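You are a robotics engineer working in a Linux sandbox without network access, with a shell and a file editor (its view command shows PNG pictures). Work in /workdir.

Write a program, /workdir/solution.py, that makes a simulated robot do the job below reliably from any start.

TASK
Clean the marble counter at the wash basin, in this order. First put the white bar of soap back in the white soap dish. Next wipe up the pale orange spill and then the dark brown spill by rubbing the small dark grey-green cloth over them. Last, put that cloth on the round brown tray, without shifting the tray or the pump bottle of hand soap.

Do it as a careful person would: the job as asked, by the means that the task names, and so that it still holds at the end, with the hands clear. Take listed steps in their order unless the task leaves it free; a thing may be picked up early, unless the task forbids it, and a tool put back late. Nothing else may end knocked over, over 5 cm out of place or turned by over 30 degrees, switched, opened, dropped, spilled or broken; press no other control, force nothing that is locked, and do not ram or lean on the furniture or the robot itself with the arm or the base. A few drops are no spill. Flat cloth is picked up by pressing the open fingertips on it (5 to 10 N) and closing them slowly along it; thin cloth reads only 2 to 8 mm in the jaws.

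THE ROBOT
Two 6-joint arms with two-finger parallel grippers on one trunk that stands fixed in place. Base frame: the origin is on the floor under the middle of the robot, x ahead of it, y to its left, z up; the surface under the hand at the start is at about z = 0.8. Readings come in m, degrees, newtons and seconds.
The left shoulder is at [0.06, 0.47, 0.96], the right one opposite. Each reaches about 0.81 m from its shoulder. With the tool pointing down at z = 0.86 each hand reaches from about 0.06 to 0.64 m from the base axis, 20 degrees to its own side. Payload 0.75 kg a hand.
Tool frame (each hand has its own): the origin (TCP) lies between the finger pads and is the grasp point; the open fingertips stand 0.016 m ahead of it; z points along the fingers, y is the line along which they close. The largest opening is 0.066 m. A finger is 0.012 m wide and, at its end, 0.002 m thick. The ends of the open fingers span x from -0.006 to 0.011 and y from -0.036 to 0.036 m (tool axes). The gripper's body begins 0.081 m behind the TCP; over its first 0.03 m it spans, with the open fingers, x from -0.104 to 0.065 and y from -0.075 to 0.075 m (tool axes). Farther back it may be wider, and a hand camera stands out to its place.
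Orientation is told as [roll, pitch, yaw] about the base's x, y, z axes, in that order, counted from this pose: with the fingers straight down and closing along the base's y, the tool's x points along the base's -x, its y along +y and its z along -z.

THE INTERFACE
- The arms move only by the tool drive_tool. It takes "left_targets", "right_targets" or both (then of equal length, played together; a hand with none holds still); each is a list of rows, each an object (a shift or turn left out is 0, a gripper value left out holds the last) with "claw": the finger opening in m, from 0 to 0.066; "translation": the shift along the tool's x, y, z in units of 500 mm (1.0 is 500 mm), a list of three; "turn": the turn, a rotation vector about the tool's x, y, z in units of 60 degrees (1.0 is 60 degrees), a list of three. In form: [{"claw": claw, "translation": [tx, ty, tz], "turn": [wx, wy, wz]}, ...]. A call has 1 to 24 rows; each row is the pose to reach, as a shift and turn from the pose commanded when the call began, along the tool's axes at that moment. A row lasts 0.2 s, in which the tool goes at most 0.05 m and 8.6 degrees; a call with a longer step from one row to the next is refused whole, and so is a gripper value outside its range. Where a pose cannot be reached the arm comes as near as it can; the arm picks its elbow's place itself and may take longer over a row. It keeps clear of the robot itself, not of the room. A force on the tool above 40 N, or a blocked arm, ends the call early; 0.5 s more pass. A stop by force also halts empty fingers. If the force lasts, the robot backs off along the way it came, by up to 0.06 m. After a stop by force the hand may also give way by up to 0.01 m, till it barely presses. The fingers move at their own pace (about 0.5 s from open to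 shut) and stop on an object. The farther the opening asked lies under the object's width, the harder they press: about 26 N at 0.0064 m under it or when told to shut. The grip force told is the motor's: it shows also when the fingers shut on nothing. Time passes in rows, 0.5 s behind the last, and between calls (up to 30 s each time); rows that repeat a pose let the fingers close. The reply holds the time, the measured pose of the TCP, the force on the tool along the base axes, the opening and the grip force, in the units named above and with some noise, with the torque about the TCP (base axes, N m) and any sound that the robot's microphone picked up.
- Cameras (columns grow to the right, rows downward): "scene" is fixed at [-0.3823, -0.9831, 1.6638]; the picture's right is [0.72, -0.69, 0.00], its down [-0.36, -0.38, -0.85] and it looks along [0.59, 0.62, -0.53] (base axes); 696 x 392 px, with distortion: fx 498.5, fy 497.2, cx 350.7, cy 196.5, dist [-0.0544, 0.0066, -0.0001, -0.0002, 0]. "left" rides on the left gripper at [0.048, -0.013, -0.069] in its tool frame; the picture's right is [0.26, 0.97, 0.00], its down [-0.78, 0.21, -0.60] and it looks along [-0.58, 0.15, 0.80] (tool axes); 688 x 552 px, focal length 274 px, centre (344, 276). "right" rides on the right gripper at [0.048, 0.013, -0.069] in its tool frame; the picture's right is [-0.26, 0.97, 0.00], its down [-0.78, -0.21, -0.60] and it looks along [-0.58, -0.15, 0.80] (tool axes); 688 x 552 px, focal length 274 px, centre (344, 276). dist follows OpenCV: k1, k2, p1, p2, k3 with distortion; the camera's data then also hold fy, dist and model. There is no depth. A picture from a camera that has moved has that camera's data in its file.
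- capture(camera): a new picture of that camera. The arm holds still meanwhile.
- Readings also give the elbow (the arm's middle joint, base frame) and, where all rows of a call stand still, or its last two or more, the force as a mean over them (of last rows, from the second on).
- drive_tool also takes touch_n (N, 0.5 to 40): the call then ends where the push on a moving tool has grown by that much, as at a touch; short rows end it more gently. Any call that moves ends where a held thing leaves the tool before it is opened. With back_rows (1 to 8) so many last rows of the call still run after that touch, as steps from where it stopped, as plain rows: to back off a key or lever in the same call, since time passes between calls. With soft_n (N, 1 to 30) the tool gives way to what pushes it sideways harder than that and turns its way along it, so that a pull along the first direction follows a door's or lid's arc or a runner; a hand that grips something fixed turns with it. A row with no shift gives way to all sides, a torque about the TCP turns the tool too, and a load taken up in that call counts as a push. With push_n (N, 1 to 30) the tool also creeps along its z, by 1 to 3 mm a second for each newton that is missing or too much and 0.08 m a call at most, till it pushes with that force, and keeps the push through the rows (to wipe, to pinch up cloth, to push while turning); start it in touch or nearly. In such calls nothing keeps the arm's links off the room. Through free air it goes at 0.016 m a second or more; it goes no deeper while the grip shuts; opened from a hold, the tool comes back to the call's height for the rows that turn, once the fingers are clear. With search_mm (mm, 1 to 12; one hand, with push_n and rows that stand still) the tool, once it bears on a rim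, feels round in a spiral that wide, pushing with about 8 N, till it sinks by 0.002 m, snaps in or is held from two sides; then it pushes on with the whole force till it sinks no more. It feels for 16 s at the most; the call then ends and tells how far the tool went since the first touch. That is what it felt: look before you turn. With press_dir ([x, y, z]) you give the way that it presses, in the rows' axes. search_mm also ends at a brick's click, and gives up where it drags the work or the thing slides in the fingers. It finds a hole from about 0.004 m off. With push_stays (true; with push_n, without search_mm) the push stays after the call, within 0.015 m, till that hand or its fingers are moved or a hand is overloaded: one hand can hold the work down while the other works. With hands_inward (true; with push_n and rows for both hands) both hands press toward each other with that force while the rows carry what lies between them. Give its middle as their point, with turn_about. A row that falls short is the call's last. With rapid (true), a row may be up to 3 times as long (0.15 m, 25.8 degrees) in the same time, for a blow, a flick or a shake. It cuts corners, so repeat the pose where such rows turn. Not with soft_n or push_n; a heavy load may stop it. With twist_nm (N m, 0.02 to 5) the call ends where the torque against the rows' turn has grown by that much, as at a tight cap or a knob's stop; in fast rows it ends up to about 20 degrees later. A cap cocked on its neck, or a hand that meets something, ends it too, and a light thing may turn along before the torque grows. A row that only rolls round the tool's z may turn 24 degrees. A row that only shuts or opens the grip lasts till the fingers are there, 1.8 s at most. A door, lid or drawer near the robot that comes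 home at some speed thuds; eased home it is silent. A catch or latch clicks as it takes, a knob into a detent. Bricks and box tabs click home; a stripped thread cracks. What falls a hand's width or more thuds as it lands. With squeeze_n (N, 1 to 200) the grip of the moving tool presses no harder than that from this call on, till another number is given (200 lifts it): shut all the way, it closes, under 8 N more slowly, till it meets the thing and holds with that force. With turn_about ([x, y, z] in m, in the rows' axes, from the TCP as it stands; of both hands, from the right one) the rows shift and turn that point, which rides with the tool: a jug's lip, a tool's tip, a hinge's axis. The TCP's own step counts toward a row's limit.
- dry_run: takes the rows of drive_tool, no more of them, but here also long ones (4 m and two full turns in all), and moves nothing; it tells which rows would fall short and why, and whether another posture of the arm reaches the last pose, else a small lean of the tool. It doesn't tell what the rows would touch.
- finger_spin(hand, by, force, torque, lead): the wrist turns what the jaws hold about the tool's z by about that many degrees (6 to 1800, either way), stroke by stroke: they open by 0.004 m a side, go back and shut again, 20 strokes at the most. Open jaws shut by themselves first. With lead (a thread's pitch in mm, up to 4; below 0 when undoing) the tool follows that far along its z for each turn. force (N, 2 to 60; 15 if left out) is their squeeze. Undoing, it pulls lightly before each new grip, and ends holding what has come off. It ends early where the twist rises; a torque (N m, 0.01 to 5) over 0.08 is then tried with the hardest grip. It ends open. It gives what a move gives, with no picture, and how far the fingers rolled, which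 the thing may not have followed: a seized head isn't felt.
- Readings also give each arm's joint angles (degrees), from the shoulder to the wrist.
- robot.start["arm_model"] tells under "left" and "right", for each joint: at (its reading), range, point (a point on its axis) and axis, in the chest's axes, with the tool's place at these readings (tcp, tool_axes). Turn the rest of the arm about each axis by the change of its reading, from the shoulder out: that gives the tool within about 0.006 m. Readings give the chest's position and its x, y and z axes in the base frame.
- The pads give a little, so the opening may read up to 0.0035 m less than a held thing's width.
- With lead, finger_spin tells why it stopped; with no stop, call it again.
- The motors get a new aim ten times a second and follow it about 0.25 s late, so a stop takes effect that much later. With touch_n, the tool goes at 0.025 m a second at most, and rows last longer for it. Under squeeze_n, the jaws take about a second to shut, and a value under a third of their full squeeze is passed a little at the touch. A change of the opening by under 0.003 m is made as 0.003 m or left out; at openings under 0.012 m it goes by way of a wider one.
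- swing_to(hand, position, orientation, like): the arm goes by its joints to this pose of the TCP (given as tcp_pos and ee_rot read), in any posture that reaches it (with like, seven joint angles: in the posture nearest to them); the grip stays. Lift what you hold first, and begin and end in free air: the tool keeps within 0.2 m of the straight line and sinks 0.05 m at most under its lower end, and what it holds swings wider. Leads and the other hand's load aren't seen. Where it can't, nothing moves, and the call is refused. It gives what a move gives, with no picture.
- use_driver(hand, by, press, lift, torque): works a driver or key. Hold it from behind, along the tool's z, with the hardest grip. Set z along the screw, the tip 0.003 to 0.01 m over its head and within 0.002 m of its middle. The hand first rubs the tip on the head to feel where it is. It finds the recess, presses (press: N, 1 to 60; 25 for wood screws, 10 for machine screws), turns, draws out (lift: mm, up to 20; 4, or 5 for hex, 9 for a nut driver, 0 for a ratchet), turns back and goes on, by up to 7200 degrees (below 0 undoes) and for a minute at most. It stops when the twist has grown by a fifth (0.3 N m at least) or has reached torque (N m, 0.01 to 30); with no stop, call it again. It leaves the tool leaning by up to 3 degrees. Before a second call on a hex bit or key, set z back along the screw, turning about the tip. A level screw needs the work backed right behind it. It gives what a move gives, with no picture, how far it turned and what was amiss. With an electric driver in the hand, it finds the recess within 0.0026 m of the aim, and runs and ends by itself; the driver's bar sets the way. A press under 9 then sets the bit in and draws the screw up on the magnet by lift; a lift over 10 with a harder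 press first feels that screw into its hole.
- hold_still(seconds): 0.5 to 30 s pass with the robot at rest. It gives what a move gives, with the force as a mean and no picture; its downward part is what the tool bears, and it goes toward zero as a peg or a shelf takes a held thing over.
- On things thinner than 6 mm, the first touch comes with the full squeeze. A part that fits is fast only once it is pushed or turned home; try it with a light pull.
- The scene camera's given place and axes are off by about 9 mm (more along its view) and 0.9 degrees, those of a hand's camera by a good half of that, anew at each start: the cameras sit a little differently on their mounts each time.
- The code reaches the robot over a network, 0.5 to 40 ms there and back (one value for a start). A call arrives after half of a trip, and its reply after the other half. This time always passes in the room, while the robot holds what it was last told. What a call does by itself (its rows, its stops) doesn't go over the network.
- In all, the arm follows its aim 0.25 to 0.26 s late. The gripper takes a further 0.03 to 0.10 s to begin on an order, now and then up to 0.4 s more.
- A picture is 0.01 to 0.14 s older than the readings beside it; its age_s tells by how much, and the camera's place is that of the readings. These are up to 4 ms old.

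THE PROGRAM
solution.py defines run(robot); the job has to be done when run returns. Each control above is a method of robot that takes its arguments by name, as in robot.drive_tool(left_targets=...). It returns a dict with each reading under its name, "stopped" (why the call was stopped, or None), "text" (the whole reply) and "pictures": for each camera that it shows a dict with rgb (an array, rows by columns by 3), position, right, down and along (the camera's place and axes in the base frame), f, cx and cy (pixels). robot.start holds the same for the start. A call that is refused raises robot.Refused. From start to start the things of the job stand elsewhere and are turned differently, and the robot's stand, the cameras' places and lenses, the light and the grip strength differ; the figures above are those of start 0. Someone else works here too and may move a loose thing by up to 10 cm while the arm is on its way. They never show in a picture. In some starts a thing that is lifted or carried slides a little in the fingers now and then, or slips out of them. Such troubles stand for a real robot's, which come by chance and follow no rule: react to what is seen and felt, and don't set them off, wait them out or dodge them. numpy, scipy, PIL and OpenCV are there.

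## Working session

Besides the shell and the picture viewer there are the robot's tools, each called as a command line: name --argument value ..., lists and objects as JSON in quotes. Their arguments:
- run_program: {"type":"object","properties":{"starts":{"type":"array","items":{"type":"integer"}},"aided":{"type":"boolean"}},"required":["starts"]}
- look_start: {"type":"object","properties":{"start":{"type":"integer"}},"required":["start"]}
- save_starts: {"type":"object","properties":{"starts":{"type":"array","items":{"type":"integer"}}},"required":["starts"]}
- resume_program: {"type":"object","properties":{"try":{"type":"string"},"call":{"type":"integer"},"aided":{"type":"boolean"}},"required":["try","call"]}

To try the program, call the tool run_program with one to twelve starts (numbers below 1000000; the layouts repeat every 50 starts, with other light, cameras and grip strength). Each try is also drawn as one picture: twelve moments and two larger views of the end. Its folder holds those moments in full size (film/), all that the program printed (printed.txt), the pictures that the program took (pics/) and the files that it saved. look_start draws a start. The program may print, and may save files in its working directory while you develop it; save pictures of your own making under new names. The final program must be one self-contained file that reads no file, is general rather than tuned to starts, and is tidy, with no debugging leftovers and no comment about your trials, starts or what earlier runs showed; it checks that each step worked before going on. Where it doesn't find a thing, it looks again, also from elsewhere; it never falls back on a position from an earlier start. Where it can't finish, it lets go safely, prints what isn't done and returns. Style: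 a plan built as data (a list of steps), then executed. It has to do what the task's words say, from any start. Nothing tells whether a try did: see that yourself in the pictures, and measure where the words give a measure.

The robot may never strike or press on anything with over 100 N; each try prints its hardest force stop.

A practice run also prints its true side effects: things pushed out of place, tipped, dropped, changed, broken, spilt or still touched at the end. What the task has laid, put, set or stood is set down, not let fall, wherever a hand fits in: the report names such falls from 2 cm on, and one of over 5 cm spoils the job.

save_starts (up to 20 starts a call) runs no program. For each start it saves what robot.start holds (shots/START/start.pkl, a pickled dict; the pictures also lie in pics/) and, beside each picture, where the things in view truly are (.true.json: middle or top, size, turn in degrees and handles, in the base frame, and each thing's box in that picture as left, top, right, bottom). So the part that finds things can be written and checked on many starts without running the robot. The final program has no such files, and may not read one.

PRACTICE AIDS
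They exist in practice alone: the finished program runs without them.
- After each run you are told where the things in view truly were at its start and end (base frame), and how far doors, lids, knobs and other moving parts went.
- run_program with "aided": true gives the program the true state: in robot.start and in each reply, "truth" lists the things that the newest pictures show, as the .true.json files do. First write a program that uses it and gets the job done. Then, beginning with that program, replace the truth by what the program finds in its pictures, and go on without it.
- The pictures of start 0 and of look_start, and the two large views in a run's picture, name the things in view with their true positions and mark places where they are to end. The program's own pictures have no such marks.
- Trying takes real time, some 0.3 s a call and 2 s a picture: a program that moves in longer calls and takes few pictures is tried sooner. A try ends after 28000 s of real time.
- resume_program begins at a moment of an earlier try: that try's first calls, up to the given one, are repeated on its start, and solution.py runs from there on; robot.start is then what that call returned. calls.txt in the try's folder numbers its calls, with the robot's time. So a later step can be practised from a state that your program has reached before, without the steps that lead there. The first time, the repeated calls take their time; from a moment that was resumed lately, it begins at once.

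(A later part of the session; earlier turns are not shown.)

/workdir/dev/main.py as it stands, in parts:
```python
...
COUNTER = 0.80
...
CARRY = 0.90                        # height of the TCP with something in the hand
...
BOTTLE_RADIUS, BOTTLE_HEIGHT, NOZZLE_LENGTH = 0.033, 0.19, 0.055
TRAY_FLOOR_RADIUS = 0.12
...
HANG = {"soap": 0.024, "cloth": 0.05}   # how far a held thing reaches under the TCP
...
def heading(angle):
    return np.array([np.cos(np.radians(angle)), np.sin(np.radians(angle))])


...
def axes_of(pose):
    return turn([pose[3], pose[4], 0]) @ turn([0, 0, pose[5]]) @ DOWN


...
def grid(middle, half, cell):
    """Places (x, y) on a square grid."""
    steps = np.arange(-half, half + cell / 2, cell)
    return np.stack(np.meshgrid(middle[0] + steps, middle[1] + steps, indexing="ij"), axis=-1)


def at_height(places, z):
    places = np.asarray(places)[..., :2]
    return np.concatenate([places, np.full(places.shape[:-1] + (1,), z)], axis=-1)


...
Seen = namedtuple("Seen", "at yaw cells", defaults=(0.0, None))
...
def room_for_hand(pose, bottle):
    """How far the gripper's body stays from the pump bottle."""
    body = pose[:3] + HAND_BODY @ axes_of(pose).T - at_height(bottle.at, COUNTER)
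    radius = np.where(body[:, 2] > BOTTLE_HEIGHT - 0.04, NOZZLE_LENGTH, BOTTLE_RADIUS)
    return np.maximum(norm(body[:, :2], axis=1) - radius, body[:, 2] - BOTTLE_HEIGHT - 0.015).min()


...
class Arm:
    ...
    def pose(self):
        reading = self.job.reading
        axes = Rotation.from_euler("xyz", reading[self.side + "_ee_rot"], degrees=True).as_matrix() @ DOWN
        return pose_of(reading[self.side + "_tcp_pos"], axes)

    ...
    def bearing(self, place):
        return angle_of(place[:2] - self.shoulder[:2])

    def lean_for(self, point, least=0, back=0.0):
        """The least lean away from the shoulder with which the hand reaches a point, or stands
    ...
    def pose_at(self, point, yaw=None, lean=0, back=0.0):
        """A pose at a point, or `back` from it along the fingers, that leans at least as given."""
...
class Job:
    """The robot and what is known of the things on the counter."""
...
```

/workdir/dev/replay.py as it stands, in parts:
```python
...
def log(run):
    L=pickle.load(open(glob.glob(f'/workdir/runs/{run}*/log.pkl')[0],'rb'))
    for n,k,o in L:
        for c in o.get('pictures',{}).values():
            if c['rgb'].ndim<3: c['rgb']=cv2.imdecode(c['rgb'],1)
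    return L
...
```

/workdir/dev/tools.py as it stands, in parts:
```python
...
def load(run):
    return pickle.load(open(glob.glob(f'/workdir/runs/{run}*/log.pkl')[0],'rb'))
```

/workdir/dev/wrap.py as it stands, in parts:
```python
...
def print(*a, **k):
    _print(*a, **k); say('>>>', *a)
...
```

```bash
cd /workdir; sed -n 760,1080p dev/main.py; cat /tmp/a.py
```

```text
        self.dirty = {}      # the places that are still to be wiped
        self.left, self.right = Arm(self, "left"), Arm(self, "right")

    # Getting one's bearings

    def raise_hands(self):
        for arm in (self.left, self.right):
            arm.withdraw()

    def hands_are_clear(self):
        return all(arm.pose[2] > HIGH - 0.05 and not arm.load for arm in (self.left, self.right))

    def find_spills(self):
        def both(picture):
            spills = {name: find_spill(picture, name) for name in (ORANGE, BROWN)}
            return spills if all(spills.values()) else None

        arm = self.left
        spills = arm.search("pair of spills", both, Seen(arm.pose))
        middle = (spills[ORANGE].at + spills[BROWN].at) / 2
        arm.travel(arm.pose_at(at_height(middle - 0.02 * np.r_[heading(arm.bearing(middle)), 0], COUNTER + 0.17)))
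        self.spills = both(arm.look()) or spills
        self.dirty = {name: spill.cells for name, spill in self.spills.items()}
        arm.travel(arm.lookouts()[1])

    def spills_are_known(self):
        return len(self.spills) == 2

    def find_tray(self):
        """Find the tray and the pump bottle on it."""
        def both(picture):
            tray, bottle = find_solid(picture, TRAY), find_bottle(picture)
            return (tray, bottle) if tray and bottle and norm(tray.at[:2] - bottle.at[:2]) < 0.3 else None

        arm, found = self.right, None
        if self.tray:
            arm.travel(shifted(arm.view_of(self.tray.at, 0.12), 0.06 * UP))
            found = both(arm.look())
        self.tray, self.bottle = found or arm.search("tray with the pump bottle", both, self.tray or Seen(arm.pose))

    def tray_is_known(self):
        return self.tray is not None

    # The soap

    def yaw_for(self, thing):
        """The yaw along a thing's length that suits the wrist and keeps the hand off the bottle."""
        arm = self.right
        bearing = arm.bearing(thing.at)
        nearest = nearest_turn(thing.yaw, np.clip(arm.aim[5], bearing - 40, bearing + 40))
        for yaw in (nearest, nearest - 180 * np.sign(nearest - bearing)):
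            if abs(yaw - bearing) < 150 and room_for_hand(arm.pose_at(thing.at, yaw), self.bottle) > 0.015:
                return yaw
        raise Setback("there is no room for the hand beside the pump bottle")

    def pose_over(self, thing, above):
        return self.right.pose_at(thing.at + above * UP, self.yaw_for(thing))

    def locate_soap(self, picture):
        """The soap on the counter, or else on the dish."""
        soap = find_solid(picture, SOAP)
        if soap or not self.dish or norm(self.dish.at[:2] - picture.pose[:2]) > 0.2:
            return soap
        return soap_on_dish(picture, self.dish)

    def inspect_dish(self):
        """Take a close look at the dish, with the hand empty and turned as it will be over it."""
        arm, find_dish = self.right, partial(find_solid, solid=DISH)
        arm.withdraw()
        dish, self.dish = self.dish or arm.search("soap dish", find_dish), None
        self.dish = arm.close_in("soap dish", find_dish, dish, self.pose_over, (0.17, 0.11, 0.06))

    def pick_soap(self):
        def grasp(soap, above):
            return self.pose_over(soap, HANG["soap"] - SOAP.height + above)

        arm = self.right
        arm.withdraw()
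        self.soap = arm.search("soap", self.locate_soap, self.soap)
        self.soap = arm.close_in("soap", self.locate_soap, self.soap, grasp, (0.15, 0.08, 0.04))
        arm.move(arm.aim_for(grasp(self.soap, 0.027)), step=0.01, rest=0)
        if arm.lower(grasp(self.soap, 0)) > 0.012:
            raise Setback("the fingers don't get down beside the soap")
        arm.grip(0)
        if not 0.048 < arm.width < 0.063:
            raise Setback("the fingers have missed the soap")
        arm.load = "soap"

    def sight_dish(self):
        """With the soap in the hand, make sure of the dish from the side that is nearer to the
        shoulder. Returns the soap's middle in the tool's axes."""
        arm = self.right
        for height, *sights in DISH_SIGHTS:
            yaw = self.yaw_for(self.dish)
            places = self.dish.at[:2] + sights @ np.array([heading(yaw), heading(yaw - 90)])
            poses = [arm.pose_at(at_height(place, height), yaw) for place in places]
            poses = [pose for pose in poses if room_for_hand(pose, self.bottle) > 0.03]
            if poses:
                arm.carry(min(poses, key=lambda pose: norm(pose[:2] - arm.shoulder[:2])))
                picture = arm.look()
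                middle, hull = held_soap(picture)
                picture.hide(hull)
                dish = find_solid(picture, DISH, self.dish)
                if dish:
                    if norm(dish.at - self.dish.at) > 0.015 or abs(nearest_turn(dish.yaw - self.dish.yaw, 0)) > 10:
                        self.dish = dish
                    return middle
        self.dish = None
        arm.carry(np.r_[self.soap.at[:2], CARRY, 0, 0, arm.aim[5]])
        raise Setback("the soap dish isn't where it was seen")

    def put_soap_in_dish(self):
        arm = self.right
        if not self.dish:
            self.inspect_dish()
        if not arm.load:
            self.pick_soap()
        arm.rise(CARRY)
        middle = self.sight_dish()
        pose = self.pose_over(self.dish, DISH_FLOOR - DISH.height + HANG["soap"])
        pose = shifted(pose, -axes_of(pose)[:, :2] @ middle[:2])
        arm.carry(arm.camera.reading(np.r_[pose[:2], CARRY, pose[3:]]))
        arm.move(arm.aim_for(shifted(pose, 0.035 * UP)), step=0.015, rest=0)
        arm.move(arm.aim_for(shifted(pose, 0.02 * UP)), step=0.01, rest=0)
        arm.lower(pose, beyond=0.008)
        arm.release(arm.width + 0.009)
        arm.rise(CARRY + 0.03)
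        arm.release()

    def soap_is_in_dish(self):
        arm = self.right
        for above in (0.12, 0.2):
            arm.travel(arm.aim_for(self.pose_over(self.dish, above)))
            picture = arm.look()
            dish = find_solid(picture, DISH, self.dish)
            soap = dish and soap_on_dish(picture, dish)
            if soap and norm(soap.at[:2] - dish.at[:2]) < 0.016 and abs(nearest_turn(soap.yaw - dish.yaw, 0)) < 20:
                return True
        self.soap, self.dish = self.dish, dish or self.dish
        return False

    # The cloth and the spills

    def pick_cloth(self, arm):
        def pose_for(cloth, back):
            return arm.pose_at(cloth.at, lean=max(arm.lean_for(cloth.at, 25), 25), back=TIP + back)

        arm.withdraw()
        self.cloth = arm.search("cloth", find_cloth, self.cloth)
        self.cloth = arm.close_in("cloth", find_cloth, self.cloth, pose_for, (0.17, 0.10))
        if room_for_hand(pose_for(self.cloth, 0), self.bottle) < 0.005:
            raise Setback("there is no room for the hand beside the pump bottle")
        arm.move(arm.aim_for(shifted(pose_for(self.cloth, 0), 0.035 * UP)), step=0.02, rest=0)
        arm.lower(pose_for(self.cloth, 0))
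        if cloth_share(arm.look(), self.cloth.at) < 0.6:
            raise Setback("the cloth isn't under the fingers")
        arm.play([arm.aim] * 8, push_n=PINCH_FORCE)
        arm.play([arm.aim] * 16, np.r_[np.linspace(0.06, 0, 13), 0, 0, 0], push_n=PINCH_FORCE)
        if arm.width < 0.0015:
            raise Setback("the fingers have missed the cloth")
        arm.load = "cloth"
        arm.rise(CARRY)

    def carry_cloth(self, arm, pose):
        """Take the cloth to a pose, noting where to look for it should it slip out."""
        try:
            arm.carry(pose)
        finally:
            self.cloth = Seen(arm.pose[:3])

    def watch_spills(self):
        """Bring the right camera to where it sees both spills, and note how it sees them."""
        arm = self.right
        middle = (self.spills[ORANGE].at + self.spills[BROWN].at) / 2
        for distance in (0.28, 0.32, 0.25):
            arm.travel(arm.view_of(middle, distance))
            picture = arm.look()
            self.watched = {name: find_spill(picture, name) for name in self.spills}
            if self.spills_are_watched():
                return

    def spills_are_watched(self):
        return all(self.watched.get(name) for name in self.spills)

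    def wipe(self, name):
        """Rub the cloth to and fro over a spill, in lanes that run across the line between the two."""
        arm = self.left
        yaw = angle_of(self.spills[BROWN].at - self.spills[ORANGE].at)
        yaw = nearest_turn(yaw, arm.bearing(self.spills[name].at))
        axes = np.array([heading(yaw), heading(yaw + 90)])
        dirty = self.dirty[name] @ axes.T
        low, high = dirty.min(0), dirty.max(0)
        lanes = np.linspace(low[0], high[0], int(np.ceil((high[0] - low[0]) / LANE)) + 1)
        path = [np.array([lane, end]) @ axes for lane in (*lanes, *lanes[::-1]) for end in (high[1] + 0.02, low[1] - 0.02)]

        if not arm.load:
            self.pick_cloth(arm)
        start = arm.pose_at(at_height(path[0], COUNTER + 0.032), yaw)
        self.carry_cloth(arm, np.r_[start[:2], CARRY, start[3:]])
        arm.move(arm.aim_for(shifted(start, 0.02 * UP)), step=0.02, rest=0)
        arm.lower(start)
        arm.play([arm.aim] * 4, push_n=WIPE_FORCE)
        arm.move(*[np.r_[place, arm.aim[2:]] for place in path[1:]], step=0.025, push_n=WIPE_FORCE)
        arm.rise(CARRY)
        aside = self.spills[name].at[:2] + 0.11 * axes[1]
        self.carry_cloth(arm, arm.pose_at(at_height(aside, CARRY), yaw))

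    def is_wiped(self, name):
        others = [spill for other, spill in self.watched.items() if other != name]
        left_over = stains(self.right.look(), self.watched[name], others)
        if left_over is None:
            return False
        if len(left_over):
            self.dirty[name] = left_over + (self.spills[name].at - self.watched[name].at)[:2]
        return not len(left_over)

    # The tray

    def place_on_tray(self, arm):
        """The pose in which a hand lays the cloth where the tray has most room for it, if it can."""
        offsets = grid((0, 0), 0.06, 0.01).reshape(-1, 2)
        spots = self.tray.at[:2] + offsets
        room = np.minimum(TRAY_FLOOR_RADIUS - norm(offsets, axis=1),
                          norm(spots - self.bottle.at[:2], axis=1) - BOTTLE_RADIUS - 0.01)
        for index in np.argsort(-room)[:np.sum(room > 0.045)]:
            point = at_height(spots[index] - 0.015 * heading(arm.bearing(spots[index])), COUNTER + HANG["cloth"])
            lean = arm.lean_for(at_height(point, CARRY + 0.01), 35)
            if lean <= 52 and room_for_hand(arm.pose_at(point, lean=lean), self.bottle) > 0.025:
                return arm.pose_at(point, lean=lean)
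        return None

    def lay_cloth(self, arm, pose):
        self.carry_cloth(arm, arm.camera.reading(np.r_[pose[:2], CARRY + 0.01, pose[3:]]))
        arm.move(arm.aim_for(shifted(pose, 0.025 * UP)), step=0.015, rest=0)
        arm.lower(pose)
        arm.release()
        arm.move(shifted(arm.aim, 0.04 * UP - 0.08 * axes_of(arm.aim)[:, 2]), step=0.02, rest=0)
        arm.withdraw()
        arm.travel(arm.lookouts()[0])

    def put_cloth_on_tray(self):
        """The left hand does it if it reaches; if not, it passes the cloth on by way of the counter."""
        if not self.right.load:
            self.find_tray()
        arm = self.left if self.place_on_tray(self.left) is not None and not self.right.load else self.right
        if arm is self.right and (self.left.load or arm.lean_for(self.cloth.at) > 35):
            if not self.left.load:
                self.pick_cloth(self.left)
            self.lay_cloth(self.left, self.left.pose_at(self.spills[ORANGE].at + HANG["cloth"] * UP, lean=20))
        if not arm.load:
            self.pick_cloth(arm)
        if arm is self.left:
            self.carry_cloth(arm, self.short_of(self.room_on_tray(arm), 0.2))
            self.find_tray()
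        self.lay_cloth(arm, self.room_on_tray(arm))

    def room_on_tray(self, arm):
        pose = self.place_on_tray(arm)
        if pose is None:
            raise Setback(f"the {arm.side} hand finds no room on the tray")
        return pose

    def short_of(self, pose, distance):
        return np.r_[pose[:2] - distance * heading(pose[5]), CARRY + 0.01, pose[3:]]

    def cloth_is_on_tray(self):
        self.find_tray()
        cloth = find_cloth(self.right.look())
        if not cloth:
            return False
        self.cloth = cloth
        reach = norm(cloth.cells - self.tray.at[:2], axis=1)
        return norm(cloth.at[:2] - self.tray.at[:2]) < 0.085 and np.mean(reach < TRAY.hull[:, 0].max()) > 0.9

    # The end

    def park(self):
        """Set down what a hand still holds, and take both hands back."""
        for arm in (self.left, self.right):
            arm.withdraw()
            arm.travel(arm.lookouts()[0])


Step = namedtuple("Step", "task do check attempts")

PLAN = [
    Step("raise the hands", Job.raise_hands, Job.hands_are_clear, 2),
    Step("find the spills", Job.find_spills, Job.spills_are_known, 2),
    Step("find the tray and the pump bottle", Job.find_tray, Job.tray_is_known, 2),
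    Step("put the soap in the soap dish", Job.put_soap_in_dish, Job.soap_is_in_dish, 6),
    Step("get the spills into the right camera's view", Job.watch_spills, Job.spills_are_watched, 2),
    Step("wipe up the pale orange spill", partial(Job.wipe, name=ORANGE), partial(Job.is_wiped, name=ORANGE), 3),
    Step("wipe up the dark brown spill", partial(Job.wipe, name=BROWN), partial(Job.is_wiped, name=BROWN), 3),
    Step("put the cloth on the tray", Job.put_cloth_on_tray, Job.cloth_is_on_tray, 5),
]
PARK = Step("draw the hands back", Job.park, Job.hands_are_clear, 3)


def carry_out(job, step):
    """Try a step until its check passes."""
    for _ in range(step.attempts):
        try:
            step.do(job)
            if step.check(job):
                return True
            print(f"{step.task}: not achieved yet")
        except (Setback, job.robot.Refused) as trouble:
            print(f"{step.task}: {trouble}")
    return False


def run(robot):
    job = Job(robot)
    to_do = list(PLAN)
    while to_do and carry_out(job, to_do[0]):
        to_do.pop(0)
    if not carry_out(job, PARK):
        to_do.append(PARK)
    print("Not done: " + "; ".join(step.task for step in to_do) if to_do else "The job is done.")
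from replay import *
L=log('007')
class R: start=L[0][2]
job=Job(R)
for sh in ((0,0),(.05,0),(0,-.05),(0,.05),(.05,.05),(.05,-.05)):
    job.tray=Seen(np.array([.38+sh[0],-.22+sh[1],.824])); job.bottle=Seen(job.tray.at+[.04,.025,.166])
    for arm in(job.left,job.right):
        p=job.place_on_tray(arm)
        print(sh,arm.side,None if p is None else ((p[:2]-job.tray.at[:2]).round(3),norm(p[3:5]).round(),p[5].round(),room_for_hand(p,job.bottle).round(3),room_for_hand(p+[0,0,.06,0,0,0],job.bottle).round(3)))
```

```bash
cd /workdir/dev; cat > /tmp/a2.py <<'E'
from replay import *
L=log('007')
class R: start=L[0][2]
job=Job(R)
sh=(0,0)
job.tray=Seen(np.array([.38+sh[0],-.22+sh[1],.824])); job.bottle=Seen(job.tray.at+[.04,.025,.166])
self=job
for arm in (job.left,job.right):
    offsets = grid((0, 0), 0.06, 0.01).reshape(-1, 2)
    spots = self.tray.at[:2] + offsets
    room = np.minimum(TRAY_FLOOR_RADIUS - norm(offsets, axis=1),
                          norm(spots - self.bottle.at[:2], axis=1) - BOTTLE_RADIUS - 0.01)
    print(arm.side,(room>0.045).sum(),arm.span,arm.hand_length)
    for index in np.argsort(-room)[:40]:
        point = at_height(spots[index] - 0.015 * heading(arm.bearing(spots[index])), COUNTER + HANG["cloth"])
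        lean = arm.lean_for(at_height(point, CARRY + 0.01), 35)
        try:
            print(offsets[index].round(3),room[index].round(3),lean,arm.lean_for(point,0),room_for_hand(arm.pose_at(point, lean=lean), self.bottle).round(3))
        except Setback as e: print(offsets[index].round(3),e)
E
./py /tmp/a2.py
```

```text
left 36 0.5725584813637083 0.19971747544969617
[-0.05 -0.03] 0.062 66 66 0.011
[-0.04 -0.04] the left hand doesn't reach [ 0.33 -0.25  0.85]
[-0.06  0.  ] 0.06 51 49 0.019
[-0.03 -0.05] the left hand doesn't reach [ 0.34 -0.26  0.85]
[-0.06 -0.01] 0.059 55 53 0.021
[-0.06  0.01] 0.058 48 45 0.016
[-0.05 -0.02] 0.058 61 60 0.013
[-0.06 -0.02] 0.057 59 58 0.018
[-0.02 -0.06] the left hand doesn't reach [ 0.35 -0.27  0.85]
[-0.06  0.02] 0.057 44 42 0.012
[-0.04 -0.05] the left hand doesn't reach [ 0.33 -0.26  0.85]
[-0.05 -0.04] the left hand doesn't reach [ 0.32 -0.25  0.85]
[-0.01 -0.06] the left hand doesn't reach [ 0.36 -0.27  0.85]
[-0.04 -0.03] 0.054 69 69 0.007
[-0.05 -0.01] 0.054 57 55 0.014
[-0.02 -0.05] the left hand doesn't reach [ 0.35 -0.26  0.85]
[-0.03 -0.06] the left hand doesn't reach [ 0.34 -0.27  0.85]
[-0.06  0.03] 0.053 41 39 0.009
[-0.06 -0.03] 0.053 64 64 0.017
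[-0.03 -0.04] the left hand doesn't reach [ 0.34 -0.25  0.85]
[ 0.   -0.06] the left hand doesn't reach [ 0.37 -0.27  0.85]
[-0.05  0.  ] 0.05 53 51 0.01
[-0.05 -0.05] the left hand doesn't reach [ 0.32 -0.26  0.85]
[-0.05  0.05] 0.049 37 34 -0.007
[-0.04 -0.02] 0.049 63 62 0.008
[-0.05  0.04] 0.048 40 37 -0.004
[-0.05  0.01] 0.048 49 47 0.006
[-0.06 -0.04] the left hand doesn't reach [ 0.31 -0.25  0.85]
[-0.04 -0.06] the left hand doesn't reach [ 0.33 -0.27  0.85]
[-0.06  0.04] 0.048 38 36 0.005
[ 0.01 -0.06] the left hand doesn't reach [ 0.38 -0.27  0.85]
[-0.01 -0.05] the left hand doesn't reach [ 0.36 -0.26  0.85]
[-0.05  0.03] 0.047 43 40 -0.001
[-0.05  0.02] 0.047 46 43 0.003
[-0.03 -0.03] the left hand doesn't reach [ 0.34 -0.24  0.85]
[-0.02 -0.04] the left hand doesn't reach [ 0.35 -0.25  0.85]
[ 0.02 -0.06] the left hand doesn't reach [ 0.39 -0.27  0.85]
[-0.04  0.06] 0.044 35 32 -0.02
[-0.04 -0.01] 0.044 58 57 0.005
[ 0.03 -0.06] the left hand doesn't reach [ 0.4  -0.27  0.85]
right 36 0.5724227281113153 0.19970943893566975
[-0.05 -0.03] 0.062 35 0 0.002
[-0.04 -0.04] 0.06 35 0 0.001
[-0.06  0.  ] 0.06 35 0 -0.007
[-0.03 -0.05] 0.06 35 0 -0.002
[-0.06 -0.01] 0.059 35 0 -0.003
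[-0.06  0.01] 0.058 35 0 -0.008
[-0.05 -0.02] 0.058 35 0 -0.004
[-0.06 -0.02] 0.057 35 0 0.003
[-0.02 -0.06] 0.057 35 0 -0.005
[-0.06  0.02] 0.057 35 0 -0.007
[-0.04 -0.05] 0.056 35 0 0.006
[-0.05 -0.04] 0.056 35 0 0.009
[-0.01 -0.06] 0.056 35 0 -0.011
[-0.04 -0.03] 0.054 35 0 -0.005
[-0.05 -0.01] 0.054 35 0 -0.011
[-0.02 -0.05] 0.053 35 0 -0.011
[-0.03 -0.06] 0.053 35 0 0.003
[-0.06  0.03] 0.053 35 0 -0.003
[-0.06 -0.03] 0.053 35 0 0.01
[-0.03 -0.04] 0.053 35 0 -0.007
[ 0.   -0.06] 0.051 35 0 -0.016
[-0.05  0.  ] 0.05 35 0 -0.016
[-0.05 -0.05] 0.049 35 0 0.015
[-0.05  0.05] 0.049 35 0 0.001
[-0.04 -0.02] 0.049 35 0 -0.012
[-0.05  0.04] 0.048 35 0 -0.007
[-0.05  0.01] 0.048 35 0 -0.018
[-0.06 -0.04] 0.048 35 0 0.016
[-0.04 -0.06] 0.048 35 0 0.012
[-0.06  0.04] 0.048 35 0 0.002
[ 0.01 -0.06] 0.047 35 0 -0.018
[-0.01 -0.05] 0.047 35 0 -0.019
[-0.05  0.03] 0.047 35 0 -0.013
[-0.05  0.02] 0.047 35 0 -0.017
[-0.03 -0.03] 0.046 35 0 -0.013
[-0.02 -0.04] 0.045 35 0 -0.016
[ 0.02 -0.06] 0.044 35 0 -0.017
[-0.04  0.06] 0.044 35 0 0.0
[-0.04 -0.01] 0.044 35 0 -0.019
[ 0.03 -0.06] 0.043 35 0 -0.013
```

View /workdir/start0/pics/000_scene.png

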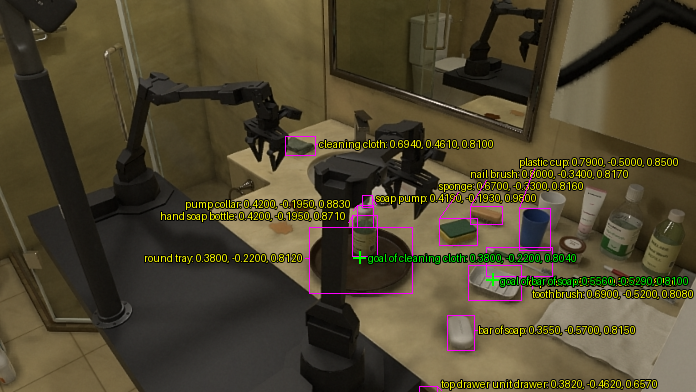

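```bash
cd /workdir/dev; cat > /tmp/a3.py <<'E'
from replay import *
L=log('007')
class R: start=L[0][2]
job=Job(R)
m=R.start['arm_model']['right']
print(m['range'],m['at'])
sh=(0,0)
job.tray=Seen(np.array([.38+sh[0],-.22+sh[1],.824])); job.bottle=Seen(job.tray.at+[.04,.025,.166])
arm=job.right
def bend(arm,pose):
    z=axes_of(pose)[:,2]; w=pose[:3]-0.2*z-arm.shoulder
    d=norm(w); el=np.arcsin(w[2]/d)-np.arccos(d/0.606)
    f=np.r_[np.cos(el)*w[:2]/norm(w[:2]),np.sin(el)]
    return np.degrees(np.arccos(f@z))
u=heading(32)
for off in (0.06,0.07):
  p=at_height(job.tray.at[:2]-off*u,0.85)
  print('off',off)
  for lean in (0,10,15,20,25,30,45,50):
    print(lean,round(bend(arm,arm.pose_at(p,None,lean))),[ (dy,int(1000*room_for_hand(arm.pose_at(p,arm.bearing(p)+dy,lean),job.bottle))) for dy in range(-150,151,15) if abs(dy)>=45 or dy==0])
E
./py /tmp/a3.py; grep -n "HAND_BOXES" -r /workdir/dev/*.py | head; ls /workdir/dev /workdir
```

```text
[[-175.0, 175.0], [-104.0, 70.0], [0.0, 0.0], [2.0, 178.0], [-175.0, 175.0], [-105.0, 126.0], [-175.0, 175.0]] [20.54, 4.4, 0.0, 93.0, 0.1, 83.18, 20.38]
off 0.06
0 51 [(-150, -15), (-135, -23), (-120, -33), (-105, -26), (-90, -26), (-75, -33), (-60, -24), (-45, -16), (0, -36), (45, -23), (60, -33), (75, -26), (90, -26), (105, -33), (120, -24), (135, -14), (150, -23)]
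10 38 [(-150, 0), (-135, -6), (-120, -14), (-105, -8), (-90, -7), (-75, -14), (-60, -9), (-45, -1), (0, -44), (45, -6), (60, -14), (75, -8), (90, -7), (105, -14), (120, -9), (135, 1), (150, -6)]
15 31 [(-150, 7), (-135, 2), (-120, -4), (-105, 0), (-90, 2), (-75, -4), (-60, 0), (-45, 5), (0, -35), (45, 2), (60, -4), (75, 0), (90, 2), (105, -4), (120, 0), (135, 9), (150, 2)]
20 24 [(-150, 16), (-135, 6), (-120, -1), (-105, 4), (-90, 5), (-75, 0), (-60, 3), (-45, 7), (0, -42), (45, 6), (60, -1), (75, 4), (90, 5), (105, 0), (120, 3), (135, 18), (150, 12)]
25 17 [(-150, 25), (-135, 14), (-120, 8), (-105, 13), (-90, 14), (-75, 8), (-60, 11), (-45, 12), (0, -32), (45, 14), (60, 8), (75, 13), (90, 14), (105, 8), (120, 11), (135, 25), (150, 21)]
30 9 [(-150, 34), (-135, 24), (-120, 17), (-105, 22), (-90, 23), (-75, 18), (-60, 20), (-45, 18), (0, -21), (45, 24), (60, 17), (75, 22), (90, 23), (105, 18), (120, 20), (135, 33), (150, 31)]
45 16 [(-150, 36), (-135, 32), (-120, 31), (-105, 34), (-90, 33), (-75, 31), (-60, 32), (-45, 37), (0, 12), (45, 32), (60, 31), (75, 34), (90, 33), (105, 31), (120, 32), (135, 37), (150, 45)]
50 26 [(-150, 38), (-135, 33), (-120, 33), (-105, 35), (-90, 35), (-75, 33), (-60, 34), (-45, 39), (0, 24), (45, 33), (60, 33), (75, 35), (90, 35), (105, 33), (120, 34), (135, 39), (150, 46)]
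off 0.07
0 50 [(-150, -6), (-135, -15), (-120, -23), (-105, -16), (-90, -16), (-75, -23), (-60, -15), (-45, -8), (0, -45), (45, -15), (60, -23), (75, -16), (90, -16), (105, -23), (120, -15), (135, -5), (150, -13)]
10 37 [(-150, 8), (-135, 2), (-120, -4), (-105, 1), (-90, 1), (-75, -4), (-60, 0), (-45, 4), (0, -44), (45, 2), (60, -4), (75, 1), (90, 1), (105, -4), (120, 0), (135, 10), (150, 3)]
15 31 [(-150, 17), (-135, 11), (-120, 5), (-105, 10), (-90, 11), (-75, 5), (-60, 9), (-45, 9), (0, -35), (45, 11), (60, 5), (75, 10), (90, 11), (105, 5), (120, 9), (135, 19), (150, 12)]
20 24 [(-150, 26), (-135, 15), (-120, 8), (-105, 14), (-90, 15), (-75, 9), (-60, 12), (-45, 11), (0, -32), (45, 15), (60, 8), (75, 14), (90, 15), (105, 9), (120, 12), (135, 27), (150, 21)]
25 16 [(-150, 35), (-135, 24), (-120, 18), (-105, 23), (-90, 24), (-75, 18), (-60, 21), (-45, 16), (0, -22), (45, 24), (60, 18), (75, 23), (90, 24), (105, 18), (120, 21), (135, 34), (150, 31)]
30 9 [(-150, 43), (-135, 33), (-120, 27), (-105, 32), (-90, 33), (-75, 28), (-60, 30), (-45, 23), (0, -12), (45, 33), (60, 27), (75, 32), (90, 33), (105, 28), (120, 30), (135, 43), (150, 41)]
45 17 [(-150, 46), (-135, 41), (-120, 41), (-105, 44), (-90, 43), (-75, 41), (-60, 42), (-45, 47), (0, 22), (45, 41), (60, 41), (75, 44), (90, 43), (105, 41), (120, 42), (135, 47), (150, 54)]
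50 26 [(-150, 47), (-135, 43), (-120, 43), (-105, 45), (-90, 45), (-75, 43), (-60, 44), (-45, 48), (0, 34), (45, 43), (60, 43), (75, 45), (90, 45), (105, 43), (120, 44), (135, 48), (150, 56)]
/workdir/dev/main.py:32:HAND_BOXES = [((-0.02, -0.04, -0.06), (0.02, 0.04, TIP)), ((-0.035, -0.078, -0.14), (0.035, 0.078, -0.06)),
/workdir/dev/main.py:34:HAND_BODY = np.array([point for box in HAND_BOXES for point in product(*np.linspace(*box, 5).T)])
/workdir:
dev
pics
runs
shots
solution.py
start0
viz

/workdir/dev:
base.py
e1.py
e2.py
e3.py
e4.py
ed.py
main.py
o.sh
py
replay.py
show.py
tools.py
vis0.py
wrap.py
```

```bash
cd /workdir; ls shots | head -30; python3 - <<'E'
import json,glob
for s in (0,3,7,12):
    f=sorted(glob.glob(f'shots/{s}/**/*scene*.true.json',recursive=True))
    d=json.load(open(f[0]))
    d=d if isinstance(d,list) else d.get('things',d)
    for t in d:
        n=t.get('name','')
        if any(k in n for k in ('pump','hand soap','tray','cloth')): print(s,t)
E
ls runs; ls runs/007*/ runs/007*/film runs/007*/pics | head -80
```

```text
0
1
10
11
12
13
14
15
16
17
18
19
2
3
4
5
6
7
8
9
0 {'name': 'cleaning cloth', 'centre': [0.694, 0.461, 0.81], 'corners': [[0.738, 0.404, 0.809], [0.727, 0.53, 0.814], [0.648, 0.525, 0.822], [0.664, 0.397, 0.806]], 'top_z': 0.829, 'own_corners': [[0.642, 0.517, 0.818], [0.648, 0.525, 0.822], [0.726, 0.52, 0.803], [0.723, 0.514, 0.801]], 'lies_open': 0.18, 'box': [285, 136, 315, 155]}
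0 {'name': 'round tray', 'top': [0.38, -0.22, 0.804], 'size': [0.17, 0.17], 'yaw': -90.0}
0 {'name': 'soap pump', 'centre': [0.419, -0.193, 0.98], 'handles': [[0.42, -0.195, 0.997]], 'moves': 'slides', 'axis': [0.0, 0.0, -1.0], 'now': -0.0, 'shut_open': [0.0, 0.012], 'box': [362, 195, 372, 207]}
0 {'name': 'pump collar', 'centre': [0.42, -0.195, 0.883], 'size': [0.043, 0.043, 0.141], 'yaw': -90.0, 'tilt': 0, 'foot_top_z': [0.812, 0.953], 'box': [357, 205, 373, 227]}
0 {'name': 'hand soap bottle', 'centre': [0.42, -0.195, 0.871], 'size': [0.065, 0.065, 0.135], 'yaw': -90.0, 'tilt': 0, 'foot_top_z': [0.804, 0.939], 'box': [352, 215, 377, 256]}
0 {'name': 'round tray', 'centre': [0.38, -0.22, 0.812], 'size': [0.278, 0.278, 0.024], 'yaw': -90.0, 'tilt': 0, 'foot_top_z': [0.8, 0.824], 'box': [309, 227, 412, 293]}
3 {'name': 'cleaning cloth', 'centre': [0.744, 0.461, 0.81], 'corners': [[0.788, 0.404, 0.809], [0.777, 0.53, 0.814], [0.698, 0.525, 0.822], [0.714, 0.397, 0.806]], 'top_z': 0.829, 'own_corners': [[0.692, 0.517, 0.818], [0.698, 0.525, 0.822], [0.776, 0.52, 0.803], [0.773, 0.514, 0.801]], 'lies_open': 0.18, 'box': [433, 106, 453, 129]}
3 {'name': 'round tray', 'top': [0.43, -0.22, 0.804], 'size': [0.17, 0.17], 'yaw': -90.0}
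3 {'name': 'soap pump', 'centre': [0.469, -0.193, 0.98], 'handles': [[0.47, -0.195, 0.997]], 'moves': 'slides', 'axis': [0.0, 0.0, -1.0], 'now': -0.0, 'shut_open': [0.0, 0.012], 'box': [355, 192, 367, 211]}
3 {'name': 'pump collar', 'centre': [0.47, -0.195, 0.883], 'size': [0.043, 0.043, 0.141], 'yaw': -90.0, 'tilt': 0, 'foot_top_z': [0.812, 0.953], 'box': [353, 206, 367, 220]}
3 {'name': 'hand soap bottle', 'centre': [0.47, -0.195, 0.871], 'size': [0.065, 0.065, 0.135], 'yaw': -90.0, 'tilt': 0, 'foot_top_z': [0.804, 0.939], 'box': [350, 211, 369, 237]}
3 {'name': 'round tray', 'centre': [0.43, -0.22, 0.812], 'size': [0.278, 0.278, 0.024], 'yaw': -90.0, 'tilt': 0, 'foot_top_z': [0.8, 0.824], 'box': [307, 199, 386, 270]}
7 {'name': 'cleaning cloth', 'centre': [0.695, 0.411, 0.81], 'corners': [[0.738, 0.354, 0.809], [0.727, 0.479, 0.814], [0.648, 0.475, 0.822], [0.664, 0.347, 0.806]], 'top_z': 0.829, 'own_corners': [[0.642, 0.466, 0.818], [0.648, 0.475, 0.822], [0.726, 0.469, 0.803], [0.723, 0.464, 0.801]], 'lies_open': 0.18, 'box': [318, 111, 349, 134]}
7 {'name': 'round tray', 'top': [0.38, -0.27, 0.804], 'size': [0.17, 0.17], 'yaw': -90.0}
7 {'name': 'soap pump', 'centre': [0.419, -0.243, 0.98], 'handles': [[0.42, -0.245, 0.997]], 'moves': 'slides', 'axis': [0.0, 0.0, -1.0], 'now': -0.0, 'shut_open': [0.0, 0.012], 'box': [345, 215, 361, 234]}
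7 {'name': 'pump collar', 'centre': [0.42, -0.245, 0.883], 'size': [0.043, 0.043, 0.141], 'yaw': -90.0, 'tilt': 0, 'foot_top_z': [0.812, 0.953], 'box': [347, 228, 362, 246]}
7 {'name': 'hand soap bottle', 'centre': [0.42, -0.245, 0.871], 'size': [0.065, 0.065, 0.135], 'yaw': -90.0, 'tilt': 0, 'foot_top_z': [0.804, 0.939], 'box': [343, 234, 365, 268]}
7 {'name': 'round tray', 'centre': [0.38, -0.27, 0.812], 'size': [0.278, 0.278, 0.024], 'yaw': -90.0, 'tilt': 0, 'foot_top_z': [0.8, 0.824], 'box': [300, 231, 394, 314]}
12 {'name': 'cleaning cloth', 'centre': [0.695, 0.411, 0.81], 'corners': [[0.738, 0.354, 0.809], [0.727, 0.479, 0.814], [0.648, 0.475, 0.822], [0.664, 0.347, 0.806]], 'top_z': 0.829, 'own_corners': [[0.642, 0.466, 0.818], [0.648, 0.475, 0.822], [0.726, 0.469, 0.803], [0.723, 0.464, 0.801]], 'lies_open': 0.18, 'box': [320, 112, 351, 133]}
12 {'name': 'round tray', 'top': [0.38, -0.27, 0.804], 'size': [0.17, 0.17], 'yaw': -90.0}
12 {'name': 'soap pump', 'centre': [0.419, -0.243, 0.98], 'handles': [[0.42, -0.245, 0.997]], 'moves': 'slides', 'axis': [0.0, 0.0, -1.0], 'now': -0.0, 'shut_open': [0.0, 0.012], 'box': [352, 215, 361, 225]}
12 {'name': 'pump collar', 'centre': [0.42, -0.245, 0.883], 'size': [0.043, 0.043, 0.141], 'yaw': -90.0, 'tilt': 0, 'foot_top_z': [0.812, 0.953], 'box': [347, 221, 363, 240]}
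12 {'name': 'hand soap bottle', 'centre': [0.42, -0.245, 0.871], 'size': [0.065, 0.065, 0.135], 'yaw': -90.0, 'tilt': 0, 'foot_top_z': [0.804, 0.939], 'box': [343, 228, 366, 264]}
12 {'name': 'round tray', 'centre': [0.38, -0.27, 0.812], 'size': [0.278, 0.278, 0.024], 'yaw': -90.0, 'tilt': 0, 'foot_top_z': [0.8, 0.824], 'box': [298, 227, 396, 309]}
002_start0
003_start1
004_start1
005_start6
005_start8
006_start0
007_start0
008_start0
009_start1
009_start10
009_start2
009_start3
009_start4
009_start5
009_start7
009_start9
runs/007_start0/:
calls.txt
film
film.png
log.pkl
out.txt
pics
printed.txt
solution.py

runs/007_start0/film:
00_0s.png
01_12s.png
02_24s.png
03_29s.png
04_41s.png
05_56s.png
06_69s.png
07_86s.png
08_97s.png
09_103s.png
10_121s.png
11_129s.png

runs/007_start0/pics:
000_left.json
000_left.png
000_right.json
000_right.png
000_scene.json
000_scene.png
004_left.json
004_left.png
007_left.json
007_left.png
010_right.json
010_right.png
013_right.json
013_right.png
015_right.json
015_right.png
018_right.json
018_right.png
020_right.json
020_right.png
023_right.json
023_right.png
025_right.json
025_right.png
027_right.json
027_right.png
034_right.json
034_right.png
044_right.json
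044_right.png
046_right.json
046_right.png
049_right.json
049_right.png
051_left.json
051_left.png
053_left.json
053_left.png
056_left.json
056_left.png
082_right.json
082_right.png
097_right.json
097_right.png
099_right.json
099_right.png
102_right.json
102_right.png
```

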